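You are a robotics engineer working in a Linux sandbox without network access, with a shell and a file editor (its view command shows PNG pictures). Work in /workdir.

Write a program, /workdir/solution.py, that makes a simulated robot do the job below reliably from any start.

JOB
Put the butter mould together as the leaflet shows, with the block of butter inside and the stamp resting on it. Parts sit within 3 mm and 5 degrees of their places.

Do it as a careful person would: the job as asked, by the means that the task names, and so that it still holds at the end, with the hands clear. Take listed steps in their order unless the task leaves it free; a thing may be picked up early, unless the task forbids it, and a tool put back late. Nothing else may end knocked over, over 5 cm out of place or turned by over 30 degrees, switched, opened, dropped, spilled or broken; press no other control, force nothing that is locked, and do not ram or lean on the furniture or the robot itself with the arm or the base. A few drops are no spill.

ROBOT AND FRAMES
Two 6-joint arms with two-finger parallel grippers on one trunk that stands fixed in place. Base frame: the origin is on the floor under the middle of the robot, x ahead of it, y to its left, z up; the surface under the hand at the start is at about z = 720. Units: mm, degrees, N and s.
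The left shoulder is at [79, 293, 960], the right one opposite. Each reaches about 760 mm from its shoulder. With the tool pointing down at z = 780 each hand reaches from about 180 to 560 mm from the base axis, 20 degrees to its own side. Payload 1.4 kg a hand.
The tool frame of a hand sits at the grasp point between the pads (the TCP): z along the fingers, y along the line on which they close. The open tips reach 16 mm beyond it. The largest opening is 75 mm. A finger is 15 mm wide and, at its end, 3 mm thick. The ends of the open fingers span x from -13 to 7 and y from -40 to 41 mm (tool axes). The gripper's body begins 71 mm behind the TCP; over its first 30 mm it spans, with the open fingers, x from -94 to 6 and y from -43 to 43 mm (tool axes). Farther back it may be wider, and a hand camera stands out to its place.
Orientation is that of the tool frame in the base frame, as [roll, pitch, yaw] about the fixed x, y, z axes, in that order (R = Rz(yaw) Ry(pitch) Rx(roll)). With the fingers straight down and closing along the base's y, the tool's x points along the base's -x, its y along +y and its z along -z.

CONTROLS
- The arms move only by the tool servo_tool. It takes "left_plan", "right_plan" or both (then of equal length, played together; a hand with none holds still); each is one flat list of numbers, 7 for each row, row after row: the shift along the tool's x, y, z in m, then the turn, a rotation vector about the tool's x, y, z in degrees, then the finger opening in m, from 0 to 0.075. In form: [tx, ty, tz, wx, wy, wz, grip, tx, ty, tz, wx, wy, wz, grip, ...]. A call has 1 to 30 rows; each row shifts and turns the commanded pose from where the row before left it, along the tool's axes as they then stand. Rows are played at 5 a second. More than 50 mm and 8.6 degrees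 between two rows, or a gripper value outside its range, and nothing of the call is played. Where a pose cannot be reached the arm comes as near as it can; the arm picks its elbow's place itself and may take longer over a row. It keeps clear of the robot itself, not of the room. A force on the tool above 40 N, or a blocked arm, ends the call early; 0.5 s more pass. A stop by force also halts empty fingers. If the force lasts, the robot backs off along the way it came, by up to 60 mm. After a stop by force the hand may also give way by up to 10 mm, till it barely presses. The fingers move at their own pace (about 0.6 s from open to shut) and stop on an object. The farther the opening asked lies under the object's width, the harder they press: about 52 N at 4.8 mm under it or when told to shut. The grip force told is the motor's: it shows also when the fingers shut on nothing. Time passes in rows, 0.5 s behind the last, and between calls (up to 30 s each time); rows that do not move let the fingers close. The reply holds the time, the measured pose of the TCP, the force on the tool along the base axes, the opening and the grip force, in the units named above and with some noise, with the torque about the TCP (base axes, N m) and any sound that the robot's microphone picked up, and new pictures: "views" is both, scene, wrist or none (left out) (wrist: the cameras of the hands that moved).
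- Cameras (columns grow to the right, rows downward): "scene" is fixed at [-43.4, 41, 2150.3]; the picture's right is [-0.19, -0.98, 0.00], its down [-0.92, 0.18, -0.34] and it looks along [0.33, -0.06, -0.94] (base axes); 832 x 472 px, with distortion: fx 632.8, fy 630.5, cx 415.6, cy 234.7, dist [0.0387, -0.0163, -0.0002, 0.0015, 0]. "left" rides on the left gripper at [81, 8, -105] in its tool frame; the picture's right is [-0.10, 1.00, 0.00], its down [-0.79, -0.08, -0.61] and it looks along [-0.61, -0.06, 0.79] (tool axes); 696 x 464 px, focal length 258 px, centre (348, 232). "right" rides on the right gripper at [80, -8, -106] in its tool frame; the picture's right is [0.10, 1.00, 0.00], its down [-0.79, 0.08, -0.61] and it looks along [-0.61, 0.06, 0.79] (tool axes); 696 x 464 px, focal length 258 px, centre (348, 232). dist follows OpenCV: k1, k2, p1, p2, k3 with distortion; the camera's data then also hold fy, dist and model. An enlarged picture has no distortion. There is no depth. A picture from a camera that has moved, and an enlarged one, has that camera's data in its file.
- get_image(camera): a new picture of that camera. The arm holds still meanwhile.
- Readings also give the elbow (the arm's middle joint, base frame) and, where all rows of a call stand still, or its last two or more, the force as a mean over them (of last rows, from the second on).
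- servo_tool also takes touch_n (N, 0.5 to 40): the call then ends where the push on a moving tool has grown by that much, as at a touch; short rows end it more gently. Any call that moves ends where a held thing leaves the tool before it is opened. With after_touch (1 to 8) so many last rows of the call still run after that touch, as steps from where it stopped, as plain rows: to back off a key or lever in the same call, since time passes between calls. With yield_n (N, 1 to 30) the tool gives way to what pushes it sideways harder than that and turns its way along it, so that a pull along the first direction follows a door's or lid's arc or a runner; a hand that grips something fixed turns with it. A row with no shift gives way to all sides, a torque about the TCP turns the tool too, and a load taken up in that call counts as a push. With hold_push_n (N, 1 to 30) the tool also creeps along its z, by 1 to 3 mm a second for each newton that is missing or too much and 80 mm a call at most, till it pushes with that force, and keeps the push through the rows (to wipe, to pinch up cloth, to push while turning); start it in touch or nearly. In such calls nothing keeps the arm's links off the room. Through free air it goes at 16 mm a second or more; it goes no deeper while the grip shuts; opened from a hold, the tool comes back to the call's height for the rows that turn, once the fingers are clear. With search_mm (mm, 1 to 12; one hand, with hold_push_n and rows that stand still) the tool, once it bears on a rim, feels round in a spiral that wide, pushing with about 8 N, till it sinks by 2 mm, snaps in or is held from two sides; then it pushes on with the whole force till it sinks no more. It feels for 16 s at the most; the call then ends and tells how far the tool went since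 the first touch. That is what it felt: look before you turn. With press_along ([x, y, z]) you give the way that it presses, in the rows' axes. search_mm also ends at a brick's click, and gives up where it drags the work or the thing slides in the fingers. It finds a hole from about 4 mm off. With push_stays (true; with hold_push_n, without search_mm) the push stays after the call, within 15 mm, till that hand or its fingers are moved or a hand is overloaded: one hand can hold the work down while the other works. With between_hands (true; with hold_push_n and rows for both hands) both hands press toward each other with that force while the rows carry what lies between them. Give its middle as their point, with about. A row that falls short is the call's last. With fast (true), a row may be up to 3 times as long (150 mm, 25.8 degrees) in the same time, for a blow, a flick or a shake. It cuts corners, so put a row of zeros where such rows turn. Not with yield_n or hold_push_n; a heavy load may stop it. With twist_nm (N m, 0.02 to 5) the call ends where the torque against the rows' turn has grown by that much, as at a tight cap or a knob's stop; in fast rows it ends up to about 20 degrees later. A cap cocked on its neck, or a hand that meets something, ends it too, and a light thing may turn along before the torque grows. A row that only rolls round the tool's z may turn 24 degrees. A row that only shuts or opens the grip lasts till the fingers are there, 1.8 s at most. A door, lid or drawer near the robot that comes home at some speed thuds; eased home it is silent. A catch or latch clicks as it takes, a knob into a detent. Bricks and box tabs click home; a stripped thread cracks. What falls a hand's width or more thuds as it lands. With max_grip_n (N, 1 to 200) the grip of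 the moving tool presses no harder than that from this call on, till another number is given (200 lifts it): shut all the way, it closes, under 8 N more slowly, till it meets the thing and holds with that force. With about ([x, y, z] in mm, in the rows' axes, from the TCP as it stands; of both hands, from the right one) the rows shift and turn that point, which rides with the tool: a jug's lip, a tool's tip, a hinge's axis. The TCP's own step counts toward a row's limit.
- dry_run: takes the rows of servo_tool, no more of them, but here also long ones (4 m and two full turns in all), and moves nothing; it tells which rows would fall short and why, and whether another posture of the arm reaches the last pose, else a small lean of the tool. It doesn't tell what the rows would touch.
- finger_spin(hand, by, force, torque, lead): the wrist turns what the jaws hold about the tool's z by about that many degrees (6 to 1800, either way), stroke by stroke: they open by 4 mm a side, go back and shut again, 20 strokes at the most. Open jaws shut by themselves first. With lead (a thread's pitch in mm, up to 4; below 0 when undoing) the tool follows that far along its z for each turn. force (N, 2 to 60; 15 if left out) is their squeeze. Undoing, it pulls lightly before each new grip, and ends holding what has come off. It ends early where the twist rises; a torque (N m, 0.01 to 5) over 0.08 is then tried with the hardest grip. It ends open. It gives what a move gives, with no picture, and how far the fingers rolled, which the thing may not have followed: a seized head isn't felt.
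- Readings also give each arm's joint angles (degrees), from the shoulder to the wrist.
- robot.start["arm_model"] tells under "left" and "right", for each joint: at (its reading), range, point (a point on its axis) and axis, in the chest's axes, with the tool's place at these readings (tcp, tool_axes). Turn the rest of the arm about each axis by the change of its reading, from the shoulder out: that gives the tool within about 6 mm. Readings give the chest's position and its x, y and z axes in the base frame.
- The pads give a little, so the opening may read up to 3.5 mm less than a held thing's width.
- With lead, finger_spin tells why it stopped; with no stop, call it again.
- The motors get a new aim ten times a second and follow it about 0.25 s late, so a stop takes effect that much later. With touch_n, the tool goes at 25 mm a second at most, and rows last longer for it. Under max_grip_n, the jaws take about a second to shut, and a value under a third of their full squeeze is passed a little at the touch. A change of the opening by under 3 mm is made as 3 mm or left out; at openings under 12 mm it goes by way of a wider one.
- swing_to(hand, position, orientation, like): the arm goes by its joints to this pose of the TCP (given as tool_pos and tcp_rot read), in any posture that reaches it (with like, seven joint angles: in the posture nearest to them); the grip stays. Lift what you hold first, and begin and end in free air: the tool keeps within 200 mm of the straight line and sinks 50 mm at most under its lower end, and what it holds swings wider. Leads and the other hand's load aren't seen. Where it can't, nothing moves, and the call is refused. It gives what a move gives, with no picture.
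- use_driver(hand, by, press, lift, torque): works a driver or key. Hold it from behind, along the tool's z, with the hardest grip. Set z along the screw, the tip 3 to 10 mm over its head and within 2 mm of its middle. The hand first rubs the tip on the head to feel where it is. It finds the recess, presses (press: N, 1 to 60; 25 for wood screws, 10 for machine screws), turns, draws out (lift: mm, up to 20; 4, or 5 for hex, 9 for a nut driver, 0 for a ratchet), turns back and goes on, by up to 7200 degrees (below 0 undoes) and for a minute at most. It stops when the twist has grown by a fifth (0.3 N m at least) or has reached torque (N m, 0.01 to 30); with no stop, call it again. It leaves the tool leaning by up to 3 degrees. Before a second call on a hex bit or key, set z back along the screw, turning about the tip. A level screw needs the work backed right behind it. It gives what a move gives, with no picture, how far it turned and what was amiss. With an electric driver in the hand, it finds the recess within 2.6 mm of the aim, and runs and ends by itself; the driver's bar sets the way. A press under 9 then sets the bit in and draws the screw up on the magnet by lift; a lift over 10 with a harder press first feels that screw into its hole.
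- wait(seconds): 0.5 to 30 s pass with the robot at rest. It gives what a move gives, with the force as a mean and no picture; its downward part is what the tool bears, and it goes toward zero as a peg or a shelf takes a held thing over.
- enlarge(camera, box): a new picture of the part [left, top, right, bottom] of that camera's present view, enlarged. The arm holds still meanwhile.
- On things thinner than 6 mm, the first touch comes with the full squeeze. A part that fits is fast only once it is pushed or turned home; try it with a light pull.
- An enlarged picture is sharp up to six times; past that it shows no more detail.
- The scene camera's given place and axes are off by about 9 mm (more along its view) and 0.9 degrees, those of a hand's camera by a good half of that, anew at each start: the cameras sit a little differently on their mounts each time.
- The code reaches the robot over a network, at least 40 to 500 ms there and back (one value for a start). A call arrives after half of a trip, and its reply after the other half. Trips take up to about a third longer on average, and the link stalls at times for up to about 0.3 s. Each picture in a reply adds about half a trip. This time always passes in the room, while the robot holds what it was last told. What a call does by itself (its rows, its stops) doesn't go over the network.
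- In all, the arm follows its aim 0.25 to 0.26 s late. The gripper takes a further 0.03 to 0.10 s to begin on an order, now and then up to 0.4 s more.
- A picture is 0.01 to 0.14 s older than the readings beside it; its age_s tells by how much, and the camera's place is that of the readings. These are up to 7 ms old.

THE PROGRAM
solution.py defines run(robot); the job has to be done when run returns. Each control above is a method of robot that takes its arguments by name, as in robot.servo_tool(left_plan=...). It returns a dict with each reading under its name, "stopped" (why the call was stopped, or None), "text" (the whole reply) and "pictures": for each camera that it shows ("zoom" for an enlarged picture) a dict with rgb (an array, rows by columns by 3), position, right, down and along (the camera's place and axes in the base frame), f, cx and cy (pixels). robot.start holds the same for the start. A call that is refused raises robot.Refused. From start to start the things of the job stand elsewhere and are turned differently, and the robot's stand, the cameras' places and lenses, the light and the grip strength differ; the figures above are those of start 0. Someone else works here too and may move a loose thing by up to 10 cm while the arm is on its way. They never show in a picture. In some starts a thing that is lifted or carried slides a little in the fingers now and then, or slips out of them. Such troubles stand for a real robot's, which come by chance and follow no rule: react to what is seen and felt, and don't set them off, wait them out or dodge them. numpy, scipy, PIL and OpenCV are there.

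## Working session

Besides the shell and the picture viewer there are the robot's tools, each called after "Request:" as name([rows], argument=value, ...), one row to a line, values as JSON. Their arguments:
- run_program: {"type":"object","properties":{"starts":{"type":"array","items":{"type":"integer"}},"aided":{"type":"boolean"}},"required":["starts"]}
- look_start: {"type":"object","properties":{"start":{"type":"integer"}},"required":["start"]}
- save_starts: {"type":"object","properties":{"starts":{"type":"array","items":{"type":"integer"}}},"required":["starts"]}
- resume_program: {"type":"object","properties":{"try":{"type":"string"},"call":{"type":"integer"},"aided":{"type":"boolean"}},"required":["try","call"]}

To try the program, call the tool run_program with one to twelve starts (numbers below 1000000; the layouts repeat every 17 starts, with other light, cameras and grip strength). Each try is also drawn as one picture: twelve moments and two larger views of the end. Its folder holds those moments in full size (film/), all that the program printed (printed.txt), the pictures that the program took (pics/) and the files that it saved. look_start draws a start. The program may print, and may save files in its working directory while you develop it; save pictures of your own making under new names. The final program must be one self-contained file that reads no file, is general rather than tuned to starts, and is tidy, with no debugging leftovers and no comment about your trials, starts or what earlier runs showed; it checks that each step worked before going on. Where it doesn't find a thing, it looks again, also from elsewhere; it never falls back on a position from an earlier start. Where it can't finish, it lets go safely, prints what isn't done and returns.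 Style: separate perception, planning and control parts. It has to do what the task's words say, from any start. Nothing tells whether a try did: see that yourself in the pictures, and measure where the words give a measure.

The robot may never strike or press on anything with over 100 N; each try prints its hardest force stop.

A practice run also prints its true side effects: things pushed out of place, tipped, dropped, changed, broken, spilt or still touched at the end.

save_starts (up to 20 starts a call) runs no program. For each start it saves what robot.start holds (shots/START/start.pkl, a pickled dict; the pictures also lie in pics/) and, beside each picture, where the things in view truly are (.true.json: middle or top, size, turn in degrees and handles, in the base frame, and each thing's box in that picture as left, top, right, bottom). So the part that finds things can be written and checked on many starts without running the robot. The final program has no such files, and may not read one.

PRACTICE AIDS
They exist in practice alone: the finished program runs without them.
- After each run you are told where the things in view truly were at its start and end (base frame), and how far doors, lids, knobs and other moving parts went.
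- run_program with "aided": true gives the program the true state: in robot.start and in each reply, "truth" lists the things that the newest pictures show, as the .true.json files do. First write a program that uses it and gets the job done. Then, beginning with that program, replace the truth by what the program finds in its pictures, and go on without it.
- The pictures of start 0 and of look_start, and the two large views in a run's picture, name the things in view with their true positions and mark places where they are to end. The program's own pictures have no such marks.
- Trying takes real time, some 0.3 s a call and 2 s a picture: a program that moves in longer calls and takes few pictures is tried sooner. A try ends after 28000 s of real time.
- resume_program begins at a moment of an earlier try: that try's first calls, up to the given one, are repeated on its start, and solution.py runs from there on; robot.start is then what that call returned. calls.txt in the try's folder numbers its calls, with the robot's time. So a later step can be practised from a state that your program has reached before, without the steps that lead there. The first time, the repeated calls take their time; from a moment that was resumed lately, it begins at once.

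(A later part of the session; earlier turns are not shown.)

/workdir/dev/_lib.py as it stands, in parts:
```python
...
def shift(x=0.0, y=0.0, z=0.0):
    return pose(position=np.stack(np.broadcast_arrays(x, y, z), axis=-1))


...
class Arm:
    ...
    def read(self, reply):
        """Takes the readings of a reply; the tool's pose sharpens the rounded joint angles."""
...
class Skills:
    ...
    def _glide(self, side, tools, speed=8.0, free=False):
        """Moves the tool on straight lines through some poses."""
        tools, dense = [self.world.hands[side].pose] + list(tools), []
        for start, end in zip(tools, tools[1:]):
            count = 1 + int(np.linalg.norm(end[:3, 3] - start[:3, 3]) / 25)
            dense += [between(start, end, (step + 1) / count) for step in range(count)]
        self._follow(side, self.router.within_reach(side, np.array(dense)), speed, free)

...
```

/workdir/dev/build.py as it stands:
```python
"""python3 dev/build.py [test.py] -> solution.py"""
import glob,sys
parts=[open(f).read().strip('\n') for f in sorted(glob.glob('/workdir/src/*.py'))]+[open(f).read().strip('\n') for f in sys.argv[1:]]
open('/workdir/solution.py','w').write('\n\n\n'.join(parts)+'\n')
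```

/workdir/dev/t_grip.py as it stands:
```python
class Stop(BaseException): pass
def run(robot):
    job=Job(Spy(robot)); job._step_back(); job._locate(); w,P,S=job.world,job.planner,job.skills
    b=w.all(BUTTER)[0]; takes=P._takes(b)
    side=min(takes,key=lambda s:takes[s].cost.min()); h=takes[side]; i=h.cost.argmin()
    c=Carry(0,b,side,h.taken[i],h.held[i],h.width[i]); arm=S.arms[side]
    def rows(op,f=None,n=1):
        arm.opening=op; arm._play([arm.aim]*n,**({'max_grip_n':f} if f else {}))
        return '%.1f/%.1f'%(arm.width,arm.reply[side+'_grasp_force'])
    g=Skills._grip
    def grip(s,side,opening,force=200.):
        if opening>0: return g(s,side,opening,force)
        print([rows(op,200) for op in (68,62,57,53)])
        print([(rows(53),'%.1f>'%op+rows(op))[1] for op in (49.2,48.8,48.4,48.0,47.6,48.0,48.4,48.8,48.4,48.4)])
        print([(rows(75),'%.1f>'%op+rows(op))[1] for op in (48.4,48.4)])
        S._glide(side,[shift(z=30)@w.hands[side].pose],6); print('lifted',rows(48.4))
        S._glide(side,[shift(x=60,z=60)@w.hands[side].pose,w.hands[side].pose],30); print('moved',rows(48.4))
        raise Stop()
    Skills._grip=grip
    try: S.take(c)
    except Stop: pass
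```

Request:
run_program(starts=[11,10,0,5], aided=true)

```text
start 11: the program ran to its end; ended at 73 s after 59 calls; force stops 0; side effects: bm butter broken; picture: runs/026_start11/film.png
truly, at the start (base frame, mm): butter mould base middle [530.0, -119.0, 731.0], turned -121.0 degrees; grooved side board middle [691.0, 196.0, 763.0], turned -68.0 degrees; dark end board middle [497.0, 142.0, 758.0], turned -91.0 degrees; grooved side board middle [617.0, 165.0, 763.0], turned -68.0 degrees; dark end board middle [498.0, 202.0, 758.0], turned -91.0 degrees; mould hoop middle [605.0, -445.0, 728.0], turned -83.0 degrees; block of cold butter middle [359.0, -274.0, 743.0], turned 88.0 degrees; butter stamp middle [475.0, -516.0, 749.0], turned -91.0 degrees; butter slab middle [444.0, -338.0, 725.0], turned -92.0 degrees; short board rack middle [498.0, 172.0, 732.0], turned -1.0 degrees
truly, at the end (base frame, mm): butter mould base middle [530.0, -119.0, 731.0], turned -121.0 degrees; grooved side board middle [691.0, 196.0, 763.0], turned -68.0 degrees; dark end board middle [497.0, 142.0, 758.0], turned -91.0 degrees; grooved side board middle [617.0, 165.0, 763.0], turned -68.0 degrees; dark end board middle [498.0, 202.0, 758.0], turned -91.0 degrees; mould hoop middle [605.0, -445.0, 728.0], turned -83.0 degrees; block of cold butter middle [356.0, -274.0, 743.0], turned 88.0 degrees; butter stamp middle [475.0, -516.0, 749.0], turned -91.0 degrees; butter slab middle [444.0, -338.0, 725.0], turned -92.0 degrees; short board rack middle [498.0, 172.0, 732.0], turned -1.0 degrees
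['68.0/0.1', '61.9/0.1', '57.0/0.0', '52.8/0.1']
['49.2>49.0/1.4', '48.8>47.5/5.0', '48.4>47.5/6.0', '48.0>48.3/3.9', '47.6>47.9/4.9', '48.0>48.6/3.5', '48.4>47.1/6.7', '48.8>48.6/2.2', '48.4>47.5/6.0', '48.4>48.3/0.0']
['48.4>47.9/0.0', '48.4>47.9/0.0']
lifted 47.9/0.0
moved 47.9/0.0

start 10: the program ran to its end; ended at 82 s after 59 calls; force stops 0; side effects: bm butter is still touched; picture: runs/026_start10/film.png
truly, at the start (base frame, mm): butter mould base middle [456.0, 2.0, 731.0], turned -119.0 degrees; grooved side board middle [535.0, 302.0, 763.0], turned -85.0 degrees; dark end board middle [351.0, 225.0, 758.0], turned -82.0 degrees; grooved side board middle [455.0, 296.0, 763.0], turned -85.0 degrees; dark end board middle [343.0, 284.0, 758.0], turned -82.0 degrees; mould hoop middle [490.0, -351.0, 728.0], turned 87.0 degrees; block of cold butter middle [346.0, -190.0, 753.0], turned 8.0 degrees; butter stamp middle [300.0, -522.0, 749.0], turned -165.0 degrees; butter slab middle [337.0, -236.0, 725.0], turned -89.0 degrees; short board rack middle [347.0, 255.0, 732.0], turned 8.0 degrees; long board rack middle [495.0, 299.0, 732.0], turned -85.0 degrees
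truly, at the end (base frame, mm): butter mould base middle [456.0, 2.0, 731.0], turned -119.0 degrees; grooved side board middle [535.0, 302.0, 763.0], turned -85.0 degrees; dark end board middle [351.0, 225.0, 758.0], turned -82.0 degrees; grooved side board middle [455.0, 296.0, 763.0], turned -85.0 degrees; dark end board middle [343.0, 284.0, 758.0], turned -82.0 degrees; mould hoop middle [490.0, -351.0, 728.0], turned 87.0 degrees; block of cold butter middle [342.0, -192.0, 776.0], turned 8.0 degrees; butter stamp middle [300.0, -522.0, 749.0], turned -165.0 degrees; butter slab middle [337.0, -236.0, 725.0], turned -89.0 degrees; short board rack middle [347.0, 255.0, 732.0], turned 8.0 degrees; long board rack middle [495.0, 299.0, 732.0], turned -85.0 degrees; butter mould leaflet middle [776.0, -94.0, 853.0], turned -82.0 degrees
['68.0/0.0', '62.1/0.1', '57.0/0.1', '53.0/0.0']
['49.2>49.3/0.9', '48.8>47.7/5.2', '48.4>47.2/6.8', '48.0>47.0/7.6', '47.6>47.0/7.8', '48.0>48.5/2.8', '48.4>47.2/7.3', '48.8>47.7/5.6', '48.4>47.2/6.4', '48.4>48.6/3.0']
['48.4>47.7/5.4', '48.4>47.4/6.3']
lifted 47.4/6.3
moved 47.4/6.4

start 0: the program ran to its end; ended at 81 s after 59 calls; force stops 0; side effects: none; picture: runs/026_start0/film.png
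truly, at the start (base frame, mm): butter mould base middle [416.0, -8.0, 731.0], turned -6.0 degrees; grooved side board middle [656.0, 289.0, 763.0], turned -67.0 degrees; dark end board middle [369.0, 131.0, 758.0], turned -116.0 degrees; grooved side board middle [582.0, 258.0, 763.0], turned -67.0 degrees; dark end board middle [395.0, 185.0, 758.0], turned -116.0 degrees; mould hoop middle [563.0, -204.0, 728.0], turned -105.0 degrees; block of cold butter middle [334.0, -241.0, 753.0], turned 93.0 degrees; butter stamp middle [504.0, -473.0, 749.0], turned 121.0 degrees; short board rack middle [382.0, 158.0, 732.0], turned -26.0 degrees; butter slab middle [358.0, -213.0, 725.0], turned -100.0 degrees; long board rack middle [619.0, 273.0, 732.0], turned -67.0 degrees
truly, at the end (base frame, mm): butter mould base middle [416.0, -8.0, 731.0], turned -6.0 degrees; grooved side board middle [656.0, 289.0, 763.0], turned -67.0 degrees; dark end board middle [369.0, 131.0, 758.0], turned -116.0 degrees; grooved side board middle [582.0, 258.0, 763.0], turned -67.0 degrees; dark end board middle [395.0, 185.0, 758.0], turned -116.0 degrees; mould hoop middle [563.0, -204.0, 728.0], turned -105.0 degrees; block of cold butter middle [333.0, -241.0, 753.0], turned 93.0 degrees; butter stamp middle [504.0, -473.0, 749.0], turned 121.0 degrees; butter slab middle [358.0, -213.0, 725.0], turned -100.0 degrees; short board rack middle [382.0, 158.0, 732.0], turned -26.0 degrees; long board rack middle [619.0, 273.0, 732.0], turned -67.0 degrees
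['68.0/0.1', '61.9/0.1', '56.9/0.1', '52.9/0.0']
['49.2>49.3/1.4', '48.8>47.5/5.1', '48.4>47.5/6.1', '48.0>47.2/6.4', '47.6>47.2/7.6', '48.0>47.2/6.9', '48.4>48.6/2.9', '48.8>48.2/0.0', '48.4>48.2/0.0', '48.4>48.2/0.0']
['48.4>47.9/0.1', '48.4>47.9/0.0']
lifted 47.9/0.1
moved 47.9/0.0

start 5: the program ran to its end; ended at 85 s after 63 calls; force stops 0; side effects: bm butter is still touched; picture: runs/026_start5/film.png
truly, at the start (base frame, mm): butter mould base middle [434.0, 125.0, 731.0], turned -170.0 degrees; grooved side board middle [540.0, 369.0, 763.0], turned -62.0 degrees; dark end board middle [358.0, 270.0, 758.0], turned -90.0 degrees; grooved side board middle [470.0, 331.0, 763.0], turned -62.0 degrees; dark end board middle [358.0, 330.0, 758.0], turned -90.0 degrees; mould hoop middle [562.0, -239.0, 728.0], turned 94.0 degrees; block of cold butter middle [492.0, -31.0, 743.0], turned -79.0 degrees; butter stamp middle [400.0, -344.0, 749.0], turned 103.0 degrees; short board rack middle [358.0, 300.0, 732.0], turned 0.0 degrees; butter slab middle [381.0, -191.0, 725.0], turned -85.0 degrees; long board rack middle [505.0, 350.0, 732.0], turned -62.0 degrees
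truly, at the end (base frame, mm): butter mould base middle [434.0, 125.0, 731.0], turned -170.0 degrees; grooved side board middle [540.0, 369.0, 763.0], turned -62.0 degrees; dark end board middle [358.0, 270.0, 758.0], turned -90.0 degrees; grooved side board middle [470.0, 331.0, 763.0], turned -62.0 degrees; dark end board middle [358.0, 330.0, 758.0], turned -90.0 degrees; mould hoop middle [562.0, -239.0, 728.0], turned 94.0 degrees; block of cold butter middle [486.0, -37.0, 757.0], turned -79.0 degrees; butter stamp middle [400.0, -344.0, 749.0], turned 103.0 degrees; butter slab middle [381.0, -191.0, 725.0], turned -85.0 degrees; butter mould leaflet middle [758.0, 68.0, 853.0], turned -79.0 degrees; short board rack middle [358.0, 300.0, 732.0], turned 0.0 degrees; long board rack middle [505.0, 350.0, 732.0], turned -62.0 degrees
['67.9/0.0', '62.0/0.1', '57.0/0.1', '53.0/0.0']
['49.2>49.3/1.2', '48.8>47.7/5.9', '48.4>47.7/5.8', '48.0>48.0/3.6', '47.6>48.0/4.2', '48.0>48.4/2.9', '48.4>48.7/2.1', '48.8>49.0/2.0', '48.4>48.7/3.0', '48.4>47.4/6.7']
['48.4>48.4/2.7', '48.4>48.4/3.1']
lifted 48.4/2.7
moved 48.4/2.2
```

```bash
cd /workdir; cat > dev/t_grip2.py <<'E'
def run(robot):
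    def rows(op,f=None,n=1,dz=0):
        k={'max_grip_n':f} if f else {}
        r=robot.servo_tool(right_plan=[0,0,dz,0,0,0,op/1000]*n,**k)
        return r['right_grip_width']
    for name,kw in (('plain',{}),('moving',{'dz':-0.0006})):
        for top in (53,57,75):
            print(name,top,' '.join('%.1f:%+.1f/%+.1f'%(op,rows(top,**kw)-top,rows(op,**kw)-op) for op in (49.6,49.2,48.8,48.4,48.0,47.6,47.2,46.8,48.4,48.4)))
    rows(60); print('small',[(op,rows(op)) for op in (59.5,59,58.5,58,57.5,57,56.5,56,55,54,53,52,50,48,46,44)])
    for f in (3,10,30):
        print('limit',f,' '.join('%.1f:%+.1f/%+.1f'%(op,rows(57,f)-57,rows(op,f)-op) for op in (49.6,49.2,48.8,48.4,48.0,47.6,48.4,48.4)))
E
cp dev/t_grip2.py solution.py
```

```text
(no output)
```

Request:
run_program(starts=[11,0], aided=true)

```text
start 11: the program ran to its end; ended at 202 s after 185 calls; force stops 0; side effects: none; picture: runs/027_start11/film.png
truly, at the start (base frame, mm): butter mould base middle [530.0, -119.0, 731.0], turned -121.0 degrees; grooved side board middle [691.0, 196.0, 763.0], turned -68.0 degrees; dark end board middle [497.0, 142.0, 758.0], turned -91.0 degrees; grooved side board middle [617.0, 165.0, 763.0], turned -68.0 degrees; dark end board middle [498.0, 202.0, 758.0], turned -91.0 degrees; mould hoop middle [605.0, -445.0, 728.0], turned -83.0 degrees; block of cold butter middle [359.0, -274.0, 743.0], turned 88.0 degrees; butter stamp middle [475.0, -516.0, 749.0], turned -91.0 degrees; butter slab middle [444.0, -338.0, 725.0], turned -92.0 degrees; short board rack middle [498.0, 172.0, 732.0], turned -1.0 degrees
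truly, at the end (base frame, mm): butter mould base middle [530.0, -119.0, 731.0], turned -121.0 degrees; grooved side board middle [691.0, 196.0, 763.0], turned -68.0 degrees; dark end board middle [497.0, 142.0, 758.0], turned -91.0 degrees; grooved side board middle [617.0, 165.0, 763.0], turned -68.0 degrees; dark end board middle [498.0, 202.0, 758.0], turned -91.0 degrees; mould hoop middle [605.0, -445.0, 728.0], turned -83.0 degrees; block of cold butter middle [359.0, -274.0, 743.0], turned 88.0 degrees; butter stamp middle [475.0, -516.0, 749.0], turned -91.0 degrees; butter slab middle [444.0, -338.0, 725.0], turned -92.0 degrees; short board rack middle [498.0, 172.0, 732.0], turned -1.0 degrees
plain 53 49.6:-0.2/+0.6 49.2:-0.2/-0.2 48.8:-0.2/+0.2 48.4:-0.2/-0.5 48.0:-0.2/-0.1 47.6:-0.2/+0.3 47.2:-0.2/-0.1 46.8:-0.2/+0.3 48.4:-0.2/-0.5 48.4:-0.2/-0.5
plain 57 49.6:+0.0/+0.6 49.2:+0.0/-0.2 48.8:+0.0/+0.2 48.4:+0.0/-0.5 48.0:+0.0/-0.1 47.6:+0.0/+0.3 47.2:+0.0/-0.1 46.8:+0.0/+0.3 48.4:+0.0/-0.5 48.4:+0.0/-0.5
plain 75 49.6:-0.1/+0.6 49.2:-0.1/-0.2 48.8:-0.1/+0.2 48.4:-0.1/-0.5 48.0:-0.1/-0.1 47.6:-0.1/+0.3 47.2:-0.1/-0.1 46.8:-0.1/+0.3 48.4:-0.1/-0.5 48.4:-0.1/-0.5
moving 53 49.6:-0.2/+0.6 49.2:-0.2/-0.2 48.8:-0.2/+0.2 48.4:-0.2/-0.5 48.0:-0.2/-0.1 47.6:-0.2/+0.3 47.2:-0.2/-0.1 46.8:-0.2/+0.3 48.4:-0.2/-0.5 48.4:-0.2/-0.5
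moving 57 49.6:+0.0/+0.6 49.2:+0.0/-0.2 48.8:+0.0/+0.2 48.4:+0.0/-0.5 48.0:+0.0/-0.1 47.6:+0.0/+0.3 47.2:+0.0/-0.1 46.8:+0.0/+0.3 48.4:+0.0/-0.5 48.4:+0.0/-0.5
moving 75 49.6:-0.1/+0.6 49.2:-0.1/-0.2 48.8:-0.1/+0.2 48.4:-0.1/-0.5 48.0:-0.1/-0.1 47.6:-0.1/+0.3 47.2:-0.1/-0.1 46.8:-0.1/+0.3 48.4:-0.1/-0.5 48.4:-0.1/-0.5
small [(59.5, 60.0), (59, 60.0), (58.5, 60.0), (58, 57.0), (57.5, 57.0), (57, 57.0), (56.5, 57.0), (56, 57.0), (55, 54.0), (54, 54.0), (53, 54.0), (52, 50.9), (50, 50.9), (48, 47.9), (46, 44.8), (44, 44.8)]
limit 3 49.6:+0.0/-1.3 49.2:+0.4/-0.9 48.8:+0.4/-1.7 48.4:+0.4/+0.2 48.0:-0.4/-1.3 47.6:-0.4/-0.1 48.4:-0.4/-1.7 48.4:-0.4/-0.9
limit 10 49.6:-0.4/+0.2 49.2:-0.4/+1.7 48.8:+0.0/+2.1 48.4:+0.0/-0.5 48.0:+0.0/-0.1 47.6:+0.0/+0.3 48.4:+0.0/-0.5 48.4:+0.0/-0.5
limit 30 49.6:+0.0/-0.6 49.2:+0.0/-0.2 48.8:+0.0/+0.2 48.4:+0.0/-0.1 48.0:+0.4/+0.3 47.6:+0.4/-0.5 48.4:+0.4/-0.1 48.4:+0.4/+0.2

start 0: the program ran to its end; ended at 207 s after 185 calls; force stops 0; side effects: none; picture: runs/027_start0/film.png
truly, at the start (base frame, mm): butter mould base middle [416.0, -8.0, 731.0], turned -6.0 degrees; grooved side board middle [656.0, 289.0, 763.0], turned -67.0 degrees; dark end board middle [369.0, 131.0, 758.0], turned -116.0 degrees; grooved side board middle [582.0, 258.0, 763.0], turned -67.0 degrees; dark end board middle [395.0, 185.0, 758.0], turned -116.0 degrees; mould hoop middle [563.0, -204.0, 728.0], turned -105.0 degrees; block of cold butter middle [334.0, -241.0, 753.0], turned 93.0 degrees; butter stamp middle [504.0, -473.0, 749.0], turned 121.0 degrees; short board rack middle [382.0, 158.0, 732.0], turned -26.0 degrees; butter slab middle [358.0, -213.0, 725.0], turned -100.0 degrees; long board rack middle [619.0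, 273.0, 732.0], turned -67.0 degrees
truly, at the end (base frame, mm): butter mould base middle [416.0, -8.0, 731.0], turned -6.0 degrees; grooved side board middle [656.0, 289.0, 763.0], turned -67.0 degrees; dark end board middle [369.0, 131.0, 758.0], turned -116.0 degrees; grooved side board middle [582.0, 258.0, 763.0], turned -67.0 degrees; dark end board middle [395.0, 185.0, 758.0], turned -116.0 degrees; mould hoop middle [563.0, -204.0, 728.0], turned -105.0 degrees; block of cold butter middle [334.0, -241.0, 753.0], turned 93.0 degrees; butter stamp middle [504.0, -473.0, 749.0], turned 121.0 degrees; short board rack middle [382.0, 158.0, 732.0], turned -26.0 degrees; butter slab middle [358.0, -213.0, 725.0], turned -100.0 degrees; long board rack middle [619.0, 273.0, 732.0], turned -67.0 degrees
plain 53 49.6:-0.1/+0.4 49.2:-0.1/-0.2 48.8:-0.1/+0.2 48.4:-0.1/-0.5 48.0:-0.1/-0.1 47.6:-0.1/+0.3 47.2:-0.1/+0.0 46.8:-0.1/+0.4 48.4:-0.1/-0.5 48.4:-0.1/-0.5
plain 57 49.6:-0.1/+0.4 49.2:-0.1/-0.2 48.8:-0.1/+0.2 48.4:-0.1/-0.5 48.0:-0.1/-0.1 47.6:-0.1/+0.3 47.2:-0.1/+0.0 46.8:-0.1/+0.4 48.4:-0.1/-0.5 48.4:-0.1/-0.5
plain 75 49.6:-0.1/+0.4 49.2:-0.1/-0.2 48.8:-0.1/+0.2 48.4:-0.1/-0.5 48.0:-0.1/-0.1 47.6:-0.1/+0.3 47.2:-0.1/+0.0 46.8:-0.1/+0.4 48.4:-0.1/-0.5 48.4:-0.1/-0.5
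moving 53 49.6:-0.1/+0.4 49.2:-0.1/-0.2 48.8:-0.1/+0.2 48.4:-0.1/-0.5 48.0:-0.1/-0.1 47.6:-0.1/+0.3 47.2:-0.1/+0.0 46.8:-0.1/+0.4 48.4:-0.1/-0.5 48.4:-0.1/-0.5
moving 57 49.6:-0.1/+0.4 49.2:-0.1/-0.2 48.8:-0.1/+0.2 48.4:-0.1/-0.5 48.0:-0.1/-0.1 47.6:-0.1/+0.3 47.2:-0.1/+0.0 46.8:-0.1/+0.4 48.4:-0.1/-0.5 48.4:-0.1/-0.5
moving 75 49.6:-0.1/+0.4 49.2:-0.1/-0.2 48.8:-0.1/+0.2 48.4:-0.1/-0.5 48.0:-0.1/-0.1 47.6:-0.1/+0.3 47.2:-0.1/+0.0 46.8:-0.1/+0.4 48.4:-0.1/-0.5 48.4:-0.1/-0.5
small [(59.5, 60.1), (59, 60.1), (58.5, 60.1), (58, 56.9), (57.5, 56.9), (57, 56.9), (56.5, 56.9), (56, 56.9), (55, 54.0), (54, 54.0), (53, 54.0), (52, 51.1), (50, 51.1), (48, 47.9), (46, 45.0), (44, 45.0)]
limit 3 49.6:-0.1/-1.7 49.2:-0.1/-1.3 48.8:-0.1/-1.6 48.4:-0.1/-1.2 48.0:+0.2/-0.8 47.6:+0.2/-0.4 48.4:+0.2/-1.2 48.4:+0.2/-1.2
limit 10 49.6:+0.2/+1.5 49.2:+0.2/-0.2 48.8:-0.1/+1.2 48.4:-0.1/-0.5 48.0:-0.1/+0.2 47.6:+0.2/+1.4 48.4:+0.2/+0.6 48.4:-0.1/-0.2
limit 30 49.6:+0.2/+2.6 49.2:+0.2/+0.1 48.8:+0.2/+0.2 48.4:-0.1/-0.2 48.0:+0.2/+0.2 47.6:+0.2/-0.1 48.4:-0.5/-0.2 48.4:+0.2/-0.2
```

```bash
cd /workdir; python3 - <<'E'
s=open('dev/t_grip.py').read()
a=s.index("        if opening>0"); b=s.index("        raise Stop()")
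s=s[:a]+'''        if opening>0: return rows(opening)
        print(*[rows(57)[:4]+'>%.1f:'%op+rows(op) for op in (49,49,49,49,48,48,48,48,48,48,48,48,48,48)])
        print(*[rows(75)[:4]+'>%.1f:'%op+rows(op) for op in (48,48,48,48,48,48)])
'''+s[b:]
open('dev/t_grip.py','w').write(s)
E
python3 dev/build.py dev/harness.py dev/t_grip.py
```

```text
(no output)
```

Request:
run_program(starts=[11,10,0,5], aided=true)

```text
start 11: the program ran to its end; ended at 78 s after 67 calls; force stops 0; side effects: bm butter broken; picture: runs/028_start11/film.png
truly, at the start (base frame, mm): butter mould base middle [530.0, -119.0, 731.0], turned -121.0 degrees; grooved side board middle [691.0, 196.0, 763.0], turned -68.0 degrees; dark end board middle [497.0, 142.0, 758.0], turned -91.0 degrees; grooved side board middle [617.0, 165.0, 763.0], turned -68.0 degrees; dark end board middle [498.0, 202.0, 758.0], turned -91.0 degrees; mould hoop middle [605.0, -445.0, 728.0], turned -83.0 degrees; block of cold butter middle [359.0, -274.0, 743.0], turned 88.0 degrees; butter stamp middle [475.0, -516.0, 749.0], turned -91.0 degrees; butter slab middle [444.0, -338.0, 725.0], turned -92.0 degrees; short board rack middle [498.0, 172.0, 732.0], turned -1.0 degrees
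truly, at the end (base frame, mm): butter mould base middle [530.0, -119.0, 731.0], turned -121.0 degrees; grooved side board middle [691.0, 196.0, 763.0], turned -68.0 degrees; dark end board middle [497.0, 142.0, 758.0], turned -91.0 degrees; grooved side board middle [617.0, 165.0, 763.0], turned -68.0 degrees; dark end board middle [498.0, 202.0, 758.0], turned -91.0 degrees; mould hoop middle [605.0, -445.0, 728.0], turned -83.0 degrees; block of cold butter middle [355.0, -274.0, 743.0], turned 87.0 degrees; butter stamp middle [475.0, -516.0, 749.0], turned -91.0 degrees; butter slab middle [444.0, -338.0, 725.0], turned -92.0 degrees; short board rack middle [498.0, 172.0, 732.0], turned -1.0 degrees
57.0>49.0:49.0/1.2 57.4>49.0:49.0/0.1 57.0>49.0:49.0/0.0 57.0>49.0:49.0/0.1 57.0>48.0:48.3/0.1 57.0>48.0:48.3/0.1 57.0>48.0:48.3/0.1 57.0>48.0:48.3/0.1 57.0>48.0:48.3/0.1 57.0>48.0:48.3/0.0 57.0>48.0:48.3/0.1 57.0>48.0:48.3/0.1 57.0>48.0:48.3/0.0 57.0>48.0:48.3/0.0
74.9>48.0:47.9/0.1 74.9>48.0:47.9/0.2 74.9>48.0:47.9/0.0 74.9>48.0:47.9/0.0 74.9>48.0:47.9/0.0 74.9>48.0:47.9/0.1

start 10: the program ran to its end; ended at 87 s after 67 calls; force stops 0; side effects: bm butter is still touched; picture: runs/028_start10/film.png
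truly, at the start (base frame, mm): butter mould base middle [456.0, 2.0, 731.0], turned -119.0 degrees; grooved side board middle [535.0, 302.0, 763.0], turned -85.0 degrees; dark end board middle [351.0, 225.0, 758.0], turned -82.0 degrees; grooved side board middle [455.0, 296.0, 763.0], turned -85.0 degrees; dark end board middle [343.0, 284.0, 758.0], turned -82.0 degrees; mould hoop middle [490.0, -351.0, 728.0], turned 87.0 degrees; block of cold butter middle [346.0, -190.0, 753.0], turned 8.0 degrees; butter stamp middle [300.0, -522.0, 749.0], turned -165.0 degrees; butter slab middle [337.0, -236.0, 725.0], turned -89.0 degrees; short board rack middle [347.0, 255.0, 732.0], turned 8.0 degrees; long board rack middle [495.0, 299.0, 732.0], turned -85.0 degrees
truly, at the end (base frame, mm): butter mould base middle [456.0, 2.0, 731.0], turned -119.0 degrees; grooved side board middle [535.0, 302.0, 763.0], turned -85.0 degrees; dark end board middle [351.0, 225.0, 758.0], turned -82.0 degrees; grooved side board middle [455.0, 296.0, 763.0], turned -85.0 degrees; dark end board middle [343.0, 284.0, 758.0], turned -82.0 degrees; mould hoop middle [490.0, -351.0, 728.0], turned 87.0 degrees; block of cold butter middle [347.0, -191.0, 753.0], turned 8.0 degrees; butter stamp middle [300.0, -522.0, 749.0], turned -165.0 degrees; butter slab middle [337.0, -236.0, 725.0], turned -89.0 degrees; short board rack middle [347.0, 255.0, 732.0], turned 8.0 degrees; long board rack middle [495.0, 299.0, 732.0], turned -85.0 degrees; butter mould leaflet middle [776.0, -94.0, 853.0], turned -82.0 degrees
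57.0>49.0:49.3/1.9 57.3>49.0:47.7/6.1 56.6>49.0:49.0/2.1 57.0>49.0:49.3/1.5 57.3>48.0:47.0/6.8 57.1>48.0:48.6/2.3 56.6>48.0:48.2/3.3 57.3>48.0:47.0/7.4 57.1>48.0:48.6/2.5 56.6>48.0:48.2/4.3 57.3>48.0:47.0/7.4 57.1>48.0:48.6/3.0 56.6>48.0:48.2/3.6 57.3>48.0:46.6/10.8
75.0>48.0:48.5/2.8 75.0>48.0:48.5/2.9 74.6>48.0:48.2/3.9 75.0>48.0:48.5/3.1 74.6>48.0:48.2/3.3 75.0>48.0:48.5/2.7

start 0: the program ran to its end; ended at 84 s after 67 calls; force stops 0; side effects: bm butter is still touched; picture: runs/028_start0/film.png
truly, at the start (base frame, mm): butter mould base middle [416.0, -8.0, 731.0], turned -6.0 degrees; grooved side board middle [656.0, 289.0, 763.0], turned -67.0 degrees; dark end board middle [369.0, 131.0, 758.0], turned -116.0 degrees; grooved side board middle [582.0, 258.0, 763.0], turned -67.0 degrees; dark end board middle [395.0, 185.0, 758.0], turned -116.0 degrees; mould hoop middle [563.0, -204.0, 728.0], turned -105.0 degrees; block of cold butter middle [334.0, -241.0, 753.0], turned 93.0 degrees; butter stamp middle [504.0, -473.0, 749.0], turned 121.0 degrees; short board rack middle [382.0, 158.0, 732.0], turned -26.0 degrees; butter slab middle [358.0, -213.0, 725.0], turned -100.0 degrees; long board rack middle [619.0, 273.0, 732.0], turned -67.0 degrees
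truly, at the end (base frame, mm): butter mould base middle [416.0, -8.0, 731.0], turned -6.0 degrees; grooved side board middle [656.0, 289.0, 763.0], turned -67.0 degrees; dark end board middle [369.0, 131.0, 758.0], turned -116.0 degrees; grooved side board middle [582.0, 258.0, 763.0], turned -67.0 degrees; dark end board middle [395.0, 185.0, 758.0], turned -116.0 degrees; mould hoop middle [563.0, -204.0, 728.0], turned -105.0 degrees; block of cold butter middle [332.0, -241.0, 753.0], turned 93.0 degrees; butter stamp middle [504.0, -473.0, 749.0], turned 121.0 degrees; butter slab middle [358.0, -213.0, 725.0], turned -100.0 degrees; short board rack middle [382.0, 158.0, 732.0], turned -26.0 degrees; long board rack middle [619.0, 273.0, 732.0], turned -67.0 degrees
56.9>49.0:48.6/0.1 56.5>49.0:48.6/0.1 56.5>49.0:48.6/0.0 56.5>49.0:48.6/0.1 56.5>48.0:47.5/0.1 56.5>48.0:47.5/0.0 56.5>48.0:47.5/0.1 56.5>48.0:47.5/0.0 56.5>48.0:47.5/0.1 56.5>48.0:47.5/0.0 56.5>48.0:47.5/0.1 56.5>48.0:47.5/0.1 56.5>48.0:47.5/0.0 56.5>48.0:47.5/0.1
74.5>48.0:47.5/0.1 74.5>48.0:47.5/0.0 74.5>48.0:47.5/0.1 74.5>48.0:47.5/0.0 74.5>48.0:47.5/0.0 74.5>48.0:47.5/0.1

start 5: the program ran to its end; ended at 81 s after 67 calls; force stops 0; side effects: bm butter is still touched; picture: runs/028_start5/film.png
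truly, at the start (base frame, mm): butter mould base middle [434.0, 125.0, 731.0], turned -170.0 degrees; grooved side board middle [540.0, 369.0, 763.0], turned -62.0 degrees; dark end board middle [358.0, 270.0, 758.0], turned -90.0 degrees; grooved side board middle [470.0, 331.0, 763.0], turned -62.0 degrees; dark end board middle [358.0, 330.0, 758.0], turned -90.0 degrees; mould hoop middle [562.0, -239.0, 728.0], turned 94.0 degrees; block of cold butter middle [492.0, -31.0, 743.0], turned -79.0 degrees; butter stamp middle [400.0, -344.0, 749.0], turned 103.0 degrees; short board rack middle [358.0, 300.0, 732.0], turned 0.0 degrees; butter slab middle [381.0, -191.0, 725.0], turned -85.0 degrees; long board rack middle [505.0, 350.0, 732.0], turned -62.0 degrees
truly, at the end (base frame, mm): butter mould base middle [434.0, 125.0, 731.0], turned -170.0 degrees; grooved side board middle [540.0, 369.0, 763.0], turned -62.0 degrees; dark end board middle [358.0, 270.0, 758.0], turned -90.0 degrees; grooved side board middle [470.0, 331.0, 763.0], turned -62.0 degrees; dark end board middle [358.0, 330.0, 758.0], turned -90.0 degrees; mould hoop middle [562.0, -239.0, 728.0], turned 94.0 degrees; block of cold butter middle [490.0, -31.0, 743.0], turned -79.0 degrees; butter stamp middle [400.0, -344.0, 749.0], turned 103.0 degrees; butter slab middle [381.0, -191.0, 725.0], turned -85.0 degrees; butter mould leaflet middle [758.0, 68.0, 853.0], turned -79.0 degrees; short board rack middle [358.0, 300.0, 732.0], turned 0.0 degrees; long board rack middle [505.0, 350.0, 732.0], turned -62.0 degrees
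57.0>49.0:49.3/2.4 57.4>49.0:47.7/4.7 56.7>49.0:49.0/1.5 57.0>49.0:49.3/1.6 57.4>48.0:47.1/7.0 57.4>48.0:47.1/7.8 57.0>48.0:48.7/2.5 56.7>48.0:48.0/3.3 57.4>48.0:47.1/7.3 57.0>48.0:48.7/3.2 56.7>48.0:48.0/3.7 57.4>48.0:47.1/8.3 57.4>48.0:46.5/10.7 56.4>48.0:48.0/3.9
75.0>48.0:48.4/3.3 74.4>48.0:48.0/3.6 75.0>48.0:48.4/2.9 74.4>48.0:48.0/3.3 75.0>48.0:48.4/3.2 74.4>48.0:48.0/4.2
```

```bash
cd /workdir; python3 - <<'E'
s=open('dev/t_grip.py').read()
a=s.index("        if opening>0"); b=s.index("        raise Stop()")
s=s[:a]+'''        if opening>0: return rows(opening,200)
        home=w.hands[side].pose; o=[]
        for k in range(16):
            if k: rows((75,70,62)[k%3])
            if k%2: S._glide(side,[home@shift(y=(4,-4)[k//2%2])],6)
            w0=arm.width; op=w0-round(w0-47.6)+0.25
            o.append('%.1f>%.2f:'%(w0,op)+rows(op,200,3))
        print(*o)
'''+s[b:]
open('dev/t_grip.py','w').write(s)
E
python3 dev/build.py dev/harness.py dev/t_grip.py
```

```text
(no output)
```

Request:
run_program(starts=[11,10,0,5,4], aided=true)

```text
start 11: the program ran to its end; ended at 87 s after 66 calls; force stops 0; side effects: bm butter is still touched; picture: runs/029_start11/film.png
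truly, at the start (base frame, mm): butter mould base middle [530.0, -119.0, 731.0], turned -121.0 degrees; grooved side board middle [691.0, 196.0, 763.0], turned -68.0 degrees; dark end board middle [497.0, 142.0, 758.0], turned -91.0 degrees; grooved side board middle [617.0, 165.0, 763.0], turned -68.0 degrees; dark end board middle [498.0, 202.0, 758.0], turned -91.0 degrees; mould hoop middle [605.0, -445.0, 728.0], turned -83.0 degrees; block of cold butter middle [359.0, -274.0, 743.0], turned 88.0 degrees; butter stamp middle [475.0, -516.0, 749.0], turned -91.0 degrees; butter slab middle [444.0, -338.0, 725.0], turned -92.0 degrees; short board rack middle [498.0, 172.0, 732.0], turned -1.0 degrees
truly, at the end (base frame, mm): butter mould base middle [530.0, -119.0, 731.0], turned -121.0 degrees; grooved side board middle [691.0, 196.0, 763.0], turned -68.0 degrees; dark end board middle [497.0, 142.0, 758.0], turned -91.0 degrees; grooved side board middle [617.0, 165.0, 763.0], turned -68.0 degrees; dark end board middle [498.0, 202.0, 758.0], turned -91.0 degrees; mould hoop middle [605.0, -445.0, 728.0], turned -83.0 degrees; block of cold butter middle [357.0, -273.0, 743.0], turned 88.0 degrees; butter stamp middle [475.0, -516.0, 749.0], turned -91.0 degrees; butter slab middle [444.0, -338.0, 725.0], turned -92.0 degrees; short board rack middle [498.0, 172.0, 732.0], turned -1.0 degrees
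74.9>48.15:48.6/2.6 70.7>47.95:48.3/4.2 61.9>48.15:48.6/3.4 74.5>47.75:48.3/4.0 70.3>47.55:47.9/5.0 61.9>48.15:48.6/2.1 74.9>48.15:48.6/2.7 70.7>47.95:48.3/3.8 62.3>47.55:47.9/4.8 74.9>48.15:48.6/2.8 70.7>47.95:48.3/3.8 61.9>48.15:48.6/3.3 74.5>47.75:48.3/3.7 70.3>47.55:47.9/4.0 61.9>48.15:48.6/2.5 74.9>48.15:48.6/3.8

start 10: the program ran to its end; ended at 95 s after 66 calls; force stops 0; side effects: bm butter is still touched; picture: runs/029_start10/film.png
truly, at the start (base frame, mm): butter mould base middle [456.0, 2.0, 731.0], turned -119.0 degrees; grooved side board middle [535.0, 302.0, 763.0], turned -85.0 degrees; dark end board middle [351.0, 225.0, 758.0], turned -82.0 degrees; grooved side board middle [455.0, 296.0, 763.0], turned -85.0 degrees; dark end board middle [343.0, 284.0, 758.0], turned -82.0 degrees; mould hoop middle [490.0, -351.0, 728.0], turned 87.0 degrees; block of cold butter middle [346.0, -190.0, 753.0], turned 8.0 degrees; butter stamp middle [300.0, -522.0, 749.0], turned -165.0 degrees; butter slab middle [337.0, -236.0, 725.0], turned -89.0 degrees; short board rack middle [347.0, 255.0, 732.0], turned 8.0 degrees; long board rack middle [495.0, 299.0, 732.0], turned -85.0 degrees
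truly, at the end (base frame, mm): butter mould base middle [456.0, 2.0, 731.0], turned -119.0 degrees; grooved side board middle [535.0, 302.0, 763.0], turned -85.0 degrees; dark end board middle [351.0, 225.0, 758.0], turned -82.0 degrees; grooved side board middle [455.0, 296.0, 763.0], turned -85.0 degrees; dark end board middle [343.0, 284.0, 758.0], turned -82.0 degrees; mould hoop middle [490.0, -351.0, 728.0], turned 87.0 degrees; block of cold butter middle [349.0, -193.0, 753.0], turned 9.0 degrees; butter stamp middle [300.0, -522.0, 749.0], turned -165.0 degrees; butter slab middle [337.0, -236.0, 725.0], turned -89.0 degrees; short board rack middle [347.0, 255.0, 732.0], turned 8.0 degrees; long board rack middle [495.0, 299.0, 732.0], turned -85.0 degrees; butter mould leaflet middle [776.0, -94.0, 853.0], turned -82.0 degrees
75.0>48.25:48.5/2.9 69.4>47.65:48.2/4.2 62.1>48.35:48.6/2.7 74.6>47.85:48.2/3.7 70.2>47.45:47.8/4.0 61.9>48.15:48.5/3.2 75.0>48.25:48.5/2.8 69.4>47.65:48.2/3.4 62.1>48.35:48.6/2.7 74.6>47.85:48.2/4.2 70.2>47.45:47.8/4.3 61.9>48.15:48.3/3.0 75.0>48.25:48.5/2.9 69.4>47.65:48.2/4.2 62.1>48.35:48.5/2.5 74.6>47.85:48.2/3.9

start 0: the program ran to its end; ended at 92 s after 66 calls; force stops 0; side effects: bm butter broken; bm butter is still touched; picture: runs/029_start0/film.png
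truly, at the start (base frame, mm): butter mould base middle [416.0, -8.0, 731.0], turned -6.0 degrees; grooved side board middle [656.0, 289.0, 763.0], turned -67.0 degrees; dark end board middle [369.0, 131.0, 758.0], turned -116.0 degrees; grooved side board middle [582.0, 258.0, 763.0], turned -67.0 degrees; dark end board middle [395.0, 185.0, 758.0], turned -116.0 degrees; mould hoop middle [563.0, -204.0, 728.0], turned -105.0 degrees; block of cold butter middle [334.0, -241.0, 753.0], turned 93.0 degrees; butter stamp middle [504.0, -473.0, 749.0], turned 121.0 degrees; short board rack middle [382.0, 158.0, 732.0], turned -26.0 degrees; butter slab middle [358.0, -213.0, 725.0], turned -100.0 degrees; long board rack middle [619.0, 273.0, 732.0], turned -67.0 degrees
truly, at the end (base frame, mm): butter mould base middle [416.0, -8.0, 731.0], turned -6.0 degrees; grooved side board middle [656.0, 289.0, 763.0], turned -67.0 degrees; dark end board middle [369.0, 131.0, 758.0], turned -116.0 degrees; grooved side board middle [582.0, 258.0, 763.0], turned -67.0 degrees; dark end board middle [395.0, 185.0, 758.0], turned -116.0 degrees; mould hoop middle [563.0, -204.0, 728.0], turned -105.0 degrees; block of cold butter middle [332.0, -241.0, 753.0], turned 93.0 degrees; butter stamp middle [504.0, -473.0, 749.0], turned 121.0 degrees; butter slab middle [358.0, -213.0, 725.0], turned -100.0 degrees; short board rack middle [382.0, 158.0, 732.0], turned -26.0 degrees; long board rack middle [619.0, 273.0, 732.0], turned -67.0 degrees
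74.9>48.15:47.5/5.0 69.5>47.75:47.5/5.0 61.6>47.85:47.5/5.2 74.5>47.75:47.2/8.1 70.2>47.45:48.2/4.4 61.9>48.15:47.9/0.0 74.9>48.15:47.9/0.0 69.8>48.05:47.9/0.5 61.9>48.15:47.9/0.1 74.9>48.15:47.9/0.2 69.8>48.05:47.9/0.3 61.9>48.15:47.9/0.0 74.9>48.15:47.9/0.1 69.8>48.05:47.9/0.1 61.9>48.15:47.9/0.0 74.9>48.15:47.9/0.1

start 5: the program ran to its end; ended at 97 s after 66 calls; force stops 0; side effects: bm butter is still touched; picture: runs/029_start5/film.png
truly, at the start (base frame, mm): butter mould base middle [434.0, 125.0, 731.0], turned -170.0 degrees; grooved side board middle [540.0, 369.0, 763.0], turned -62.0 degrees; dark end board middle [358.0, 270.0, 758.0], turned -90.0 degrees; grooved side board middle [470.0, 331.0, 763.0], turned -62.0 degrees; dark end board middle [358.0, 330.0, 758.0], turned -90.0 degrees; mould hoop middle [562.0, -239.0, 728.0], turned 94.0 degrees; block of cold butter middle [492.0, -31.0, 743.0], turned -79.0 degrees; butter stamp middle [400.0, -344.0, 749.0], turned 103.0 degrees; short board rack middle [358.0, 300.0, 732.0], turned 0.0 degrees; butter slab middle [381.0, -191.0, 725.0], turned -85.0 degrees; long board rack middle [505.0, 350.0, 732.0], turned -62.0 degrees
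truly, at the end (base frame, mm): butter mould base middle [434.0, 125.0, 731.0], turned -170.0 degrees; grooved side board middle [540.0, 369.0, 763.0], turned -62.0 degrees; dark end board middle [358.0, 270.0, 758.0], turned -90.0 degrees; grooved side board middle [470.0, 331.0, 763.0], turned -62.0 degrees; dark end board middle [358.0, 330.0, 758.0], turned -90.0 degrees; mould hoop middle [562.0, -239.0, 728.0], turned 94.0 degrees; block of cold butter middle [492.0, -31.0, 743.0], turned -79.0 degrees; butter stamp middle [400.0, -344.0, 749.0], turned 103.0 degrees; butter slab middle [381.0, -191.0, 725.0], turned -85.0 degrees; butter mould leaflet middle [758.0, 68.0, 853.0], turned -79.0 degrees; short board rack middle [358.0, 300.0, 732.0], turned 0.0 degrees; long board rack middle [505.0, 350.0, 732.0], turned -62.0 degrees
75.0>48.25:48.4/2.3 70.4>47.65:48.0/3.4 62.0>48.25:48.7/2.7 74.7>47.95:48.4/3.9 70.4>47.65:48.0/4.7 62.0>48.25:48.7/3.3 74.7>47.95:48.0/3.6 70.1>48.35:48.7/2.4 61.7>47.95:48.4/3.7 75.0>48.25:48.4/3.3 70.4>47.65:48.0/3.3 62.0>48.25:48.7/3.2 74.7>47.95:48.4/4.4 70.4>47.65:48.0/3.8 62.0>48.25:48.4/2.8 75.0>48.25:48.7/3.6

start 4: the program ran to its end; ended at 102 s after 66 calls; force stops 0; side effects: bm butter is still touched; picture: runs/029_start4/film.png
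truly, at the start (base frame, mm): butter mould base middle [485.0, 19.0, 731.0], turned 172.0 degrees; grooved side board middle [608.0, 262.0, 763.0], turned -100.0 degrees; dark end board middle [397.0, 165.0, 758.0], turned -58.0 degrees; grooved side board middle [530.0, 276.0, 763.0], turned -100.0 degrees; dark end board middle [366.0, 216.0, 758.0], turned -58.0 degrees; mould hoop middle [553.0, -147.0, 728.0], turned -2.0 degrees; block of cold butter middle [488.0, -282.0, 743.0], turned 58.0 degrees; butter stamp middle [404.0, -434.0, 749.0], turned -43.0 degrees; butter slab middle [397.0, -194.0, 725.0], turned -89.0 degrees; short board rack middle [382.0, 190.0, 732.0], turned 32.0 degrees; long board rack middle [569.0, 269.0, 732.0], turned -100.0 degrees
truly, at the end (base frame, mm): butter mould base middle [485.0, 19.0, 731.0], turned 172.0 degrees; grooved side board middle [608.0, 262.0, 763.0], turned -100.0 degrees; dark end board middle [397.0, 165.0, 758.0], turned -58.0 degrees; grooved side board middle [530.0, 276.0, 763.0], turned -100.0 degrees; dark end board middle [366.0, 216.0, 758.0], turned -58.0 degrees; mould hoop middle [553.0, -147.0, 728.0], turned -2.0 degrees; block of cold butter middle [488.0, -280.0, 743.0], turned 58.0 degrees; butter stamp middle [404.0, -434.0, 749.0], turned -43.0 degrees; butter slab middle [397.0, -194.0, 725.0], turned -89.0 degrees; short board rack middle [382.0, 190.0, 732.0], turned 32.0 degrees; long board rack middle [569.0, 269.0, 732.0], turned -100.0 degrees; whey pail middle [884.0, -471.0, 790.0], turned -89.0 degrees
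74.9>48.15:48.4/2.5 69.4>47.65:48.4/3.7 62.0>48.25:48.8/2.3 74.5>47.75:48.4/3.6 70.2>47.45:48.0/4.3 62.0>48.25:48.4/2.6 74.9>48.15:48.4/2.9 69.4>47.65:48.4/4.3 62.0>48.25:48.8/3.2 74.9>48.15:48.4/3.0 70.2>47.45:48.0/3.9 62.0>48.25:48.4/2.9 74.5>47.75:48.4/3.2 70.2>47.45:48.0/4.3 62.0>48.25:48.4/3.0 74.9>48.15:48.4/2.9
```

```bash
cd /workdir; python3 - <<'E'
s=open('dev/t_grip.py').read()
a=s.index("        if opening>0"); b=s.index("        raise Stop()")
s=s[:a]+'''        if opening>0: return rows(opening,200)
        home=w.hands[side].pose; o=[]
        for k in range(14):
            if k: rows((75,70,75)[k%3])
            if k%2: S._glide(side,[home@shift(y=(4,-4)[k//2%2])],6)
            w0=arm.width; op=w0-round(w0-47.6); t=arm.reply['time_s']
            arm.read(arm.robot.servo_tool(**{side+'_plan':[0,0,-3e-4,0,0,0,op/1e3,0,0,3e-4,0,0,0,(op+1.1)/1e3]+[0,0,0,0,0,0,(op+1.1)/1e3]*3})); arm.opening=op+1.1
            o.append('%.1f>%.1f:%.1f/%.1f(%.1fs)'%(w0,op,arm.width,arm.reply[side+'_grasp_force'],arm.reply['time_s']-t))
        print(*o)
        S._glide(side,[shift(z=30)@w.hands[side].pose],6); print('lifted',rows(arm.opening))
        S._glide(side,[shift(x=60,z=60)@w.hands[side].pose,w.hands[side].pose],30); print('moved',rows(arm.opening))
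'''+s[b:]
open('dev/t_grip.py','w').write(s)
E
python3 dev/build.py dev/harness.py dev/t_grip.py
```

```text
(no output)
```

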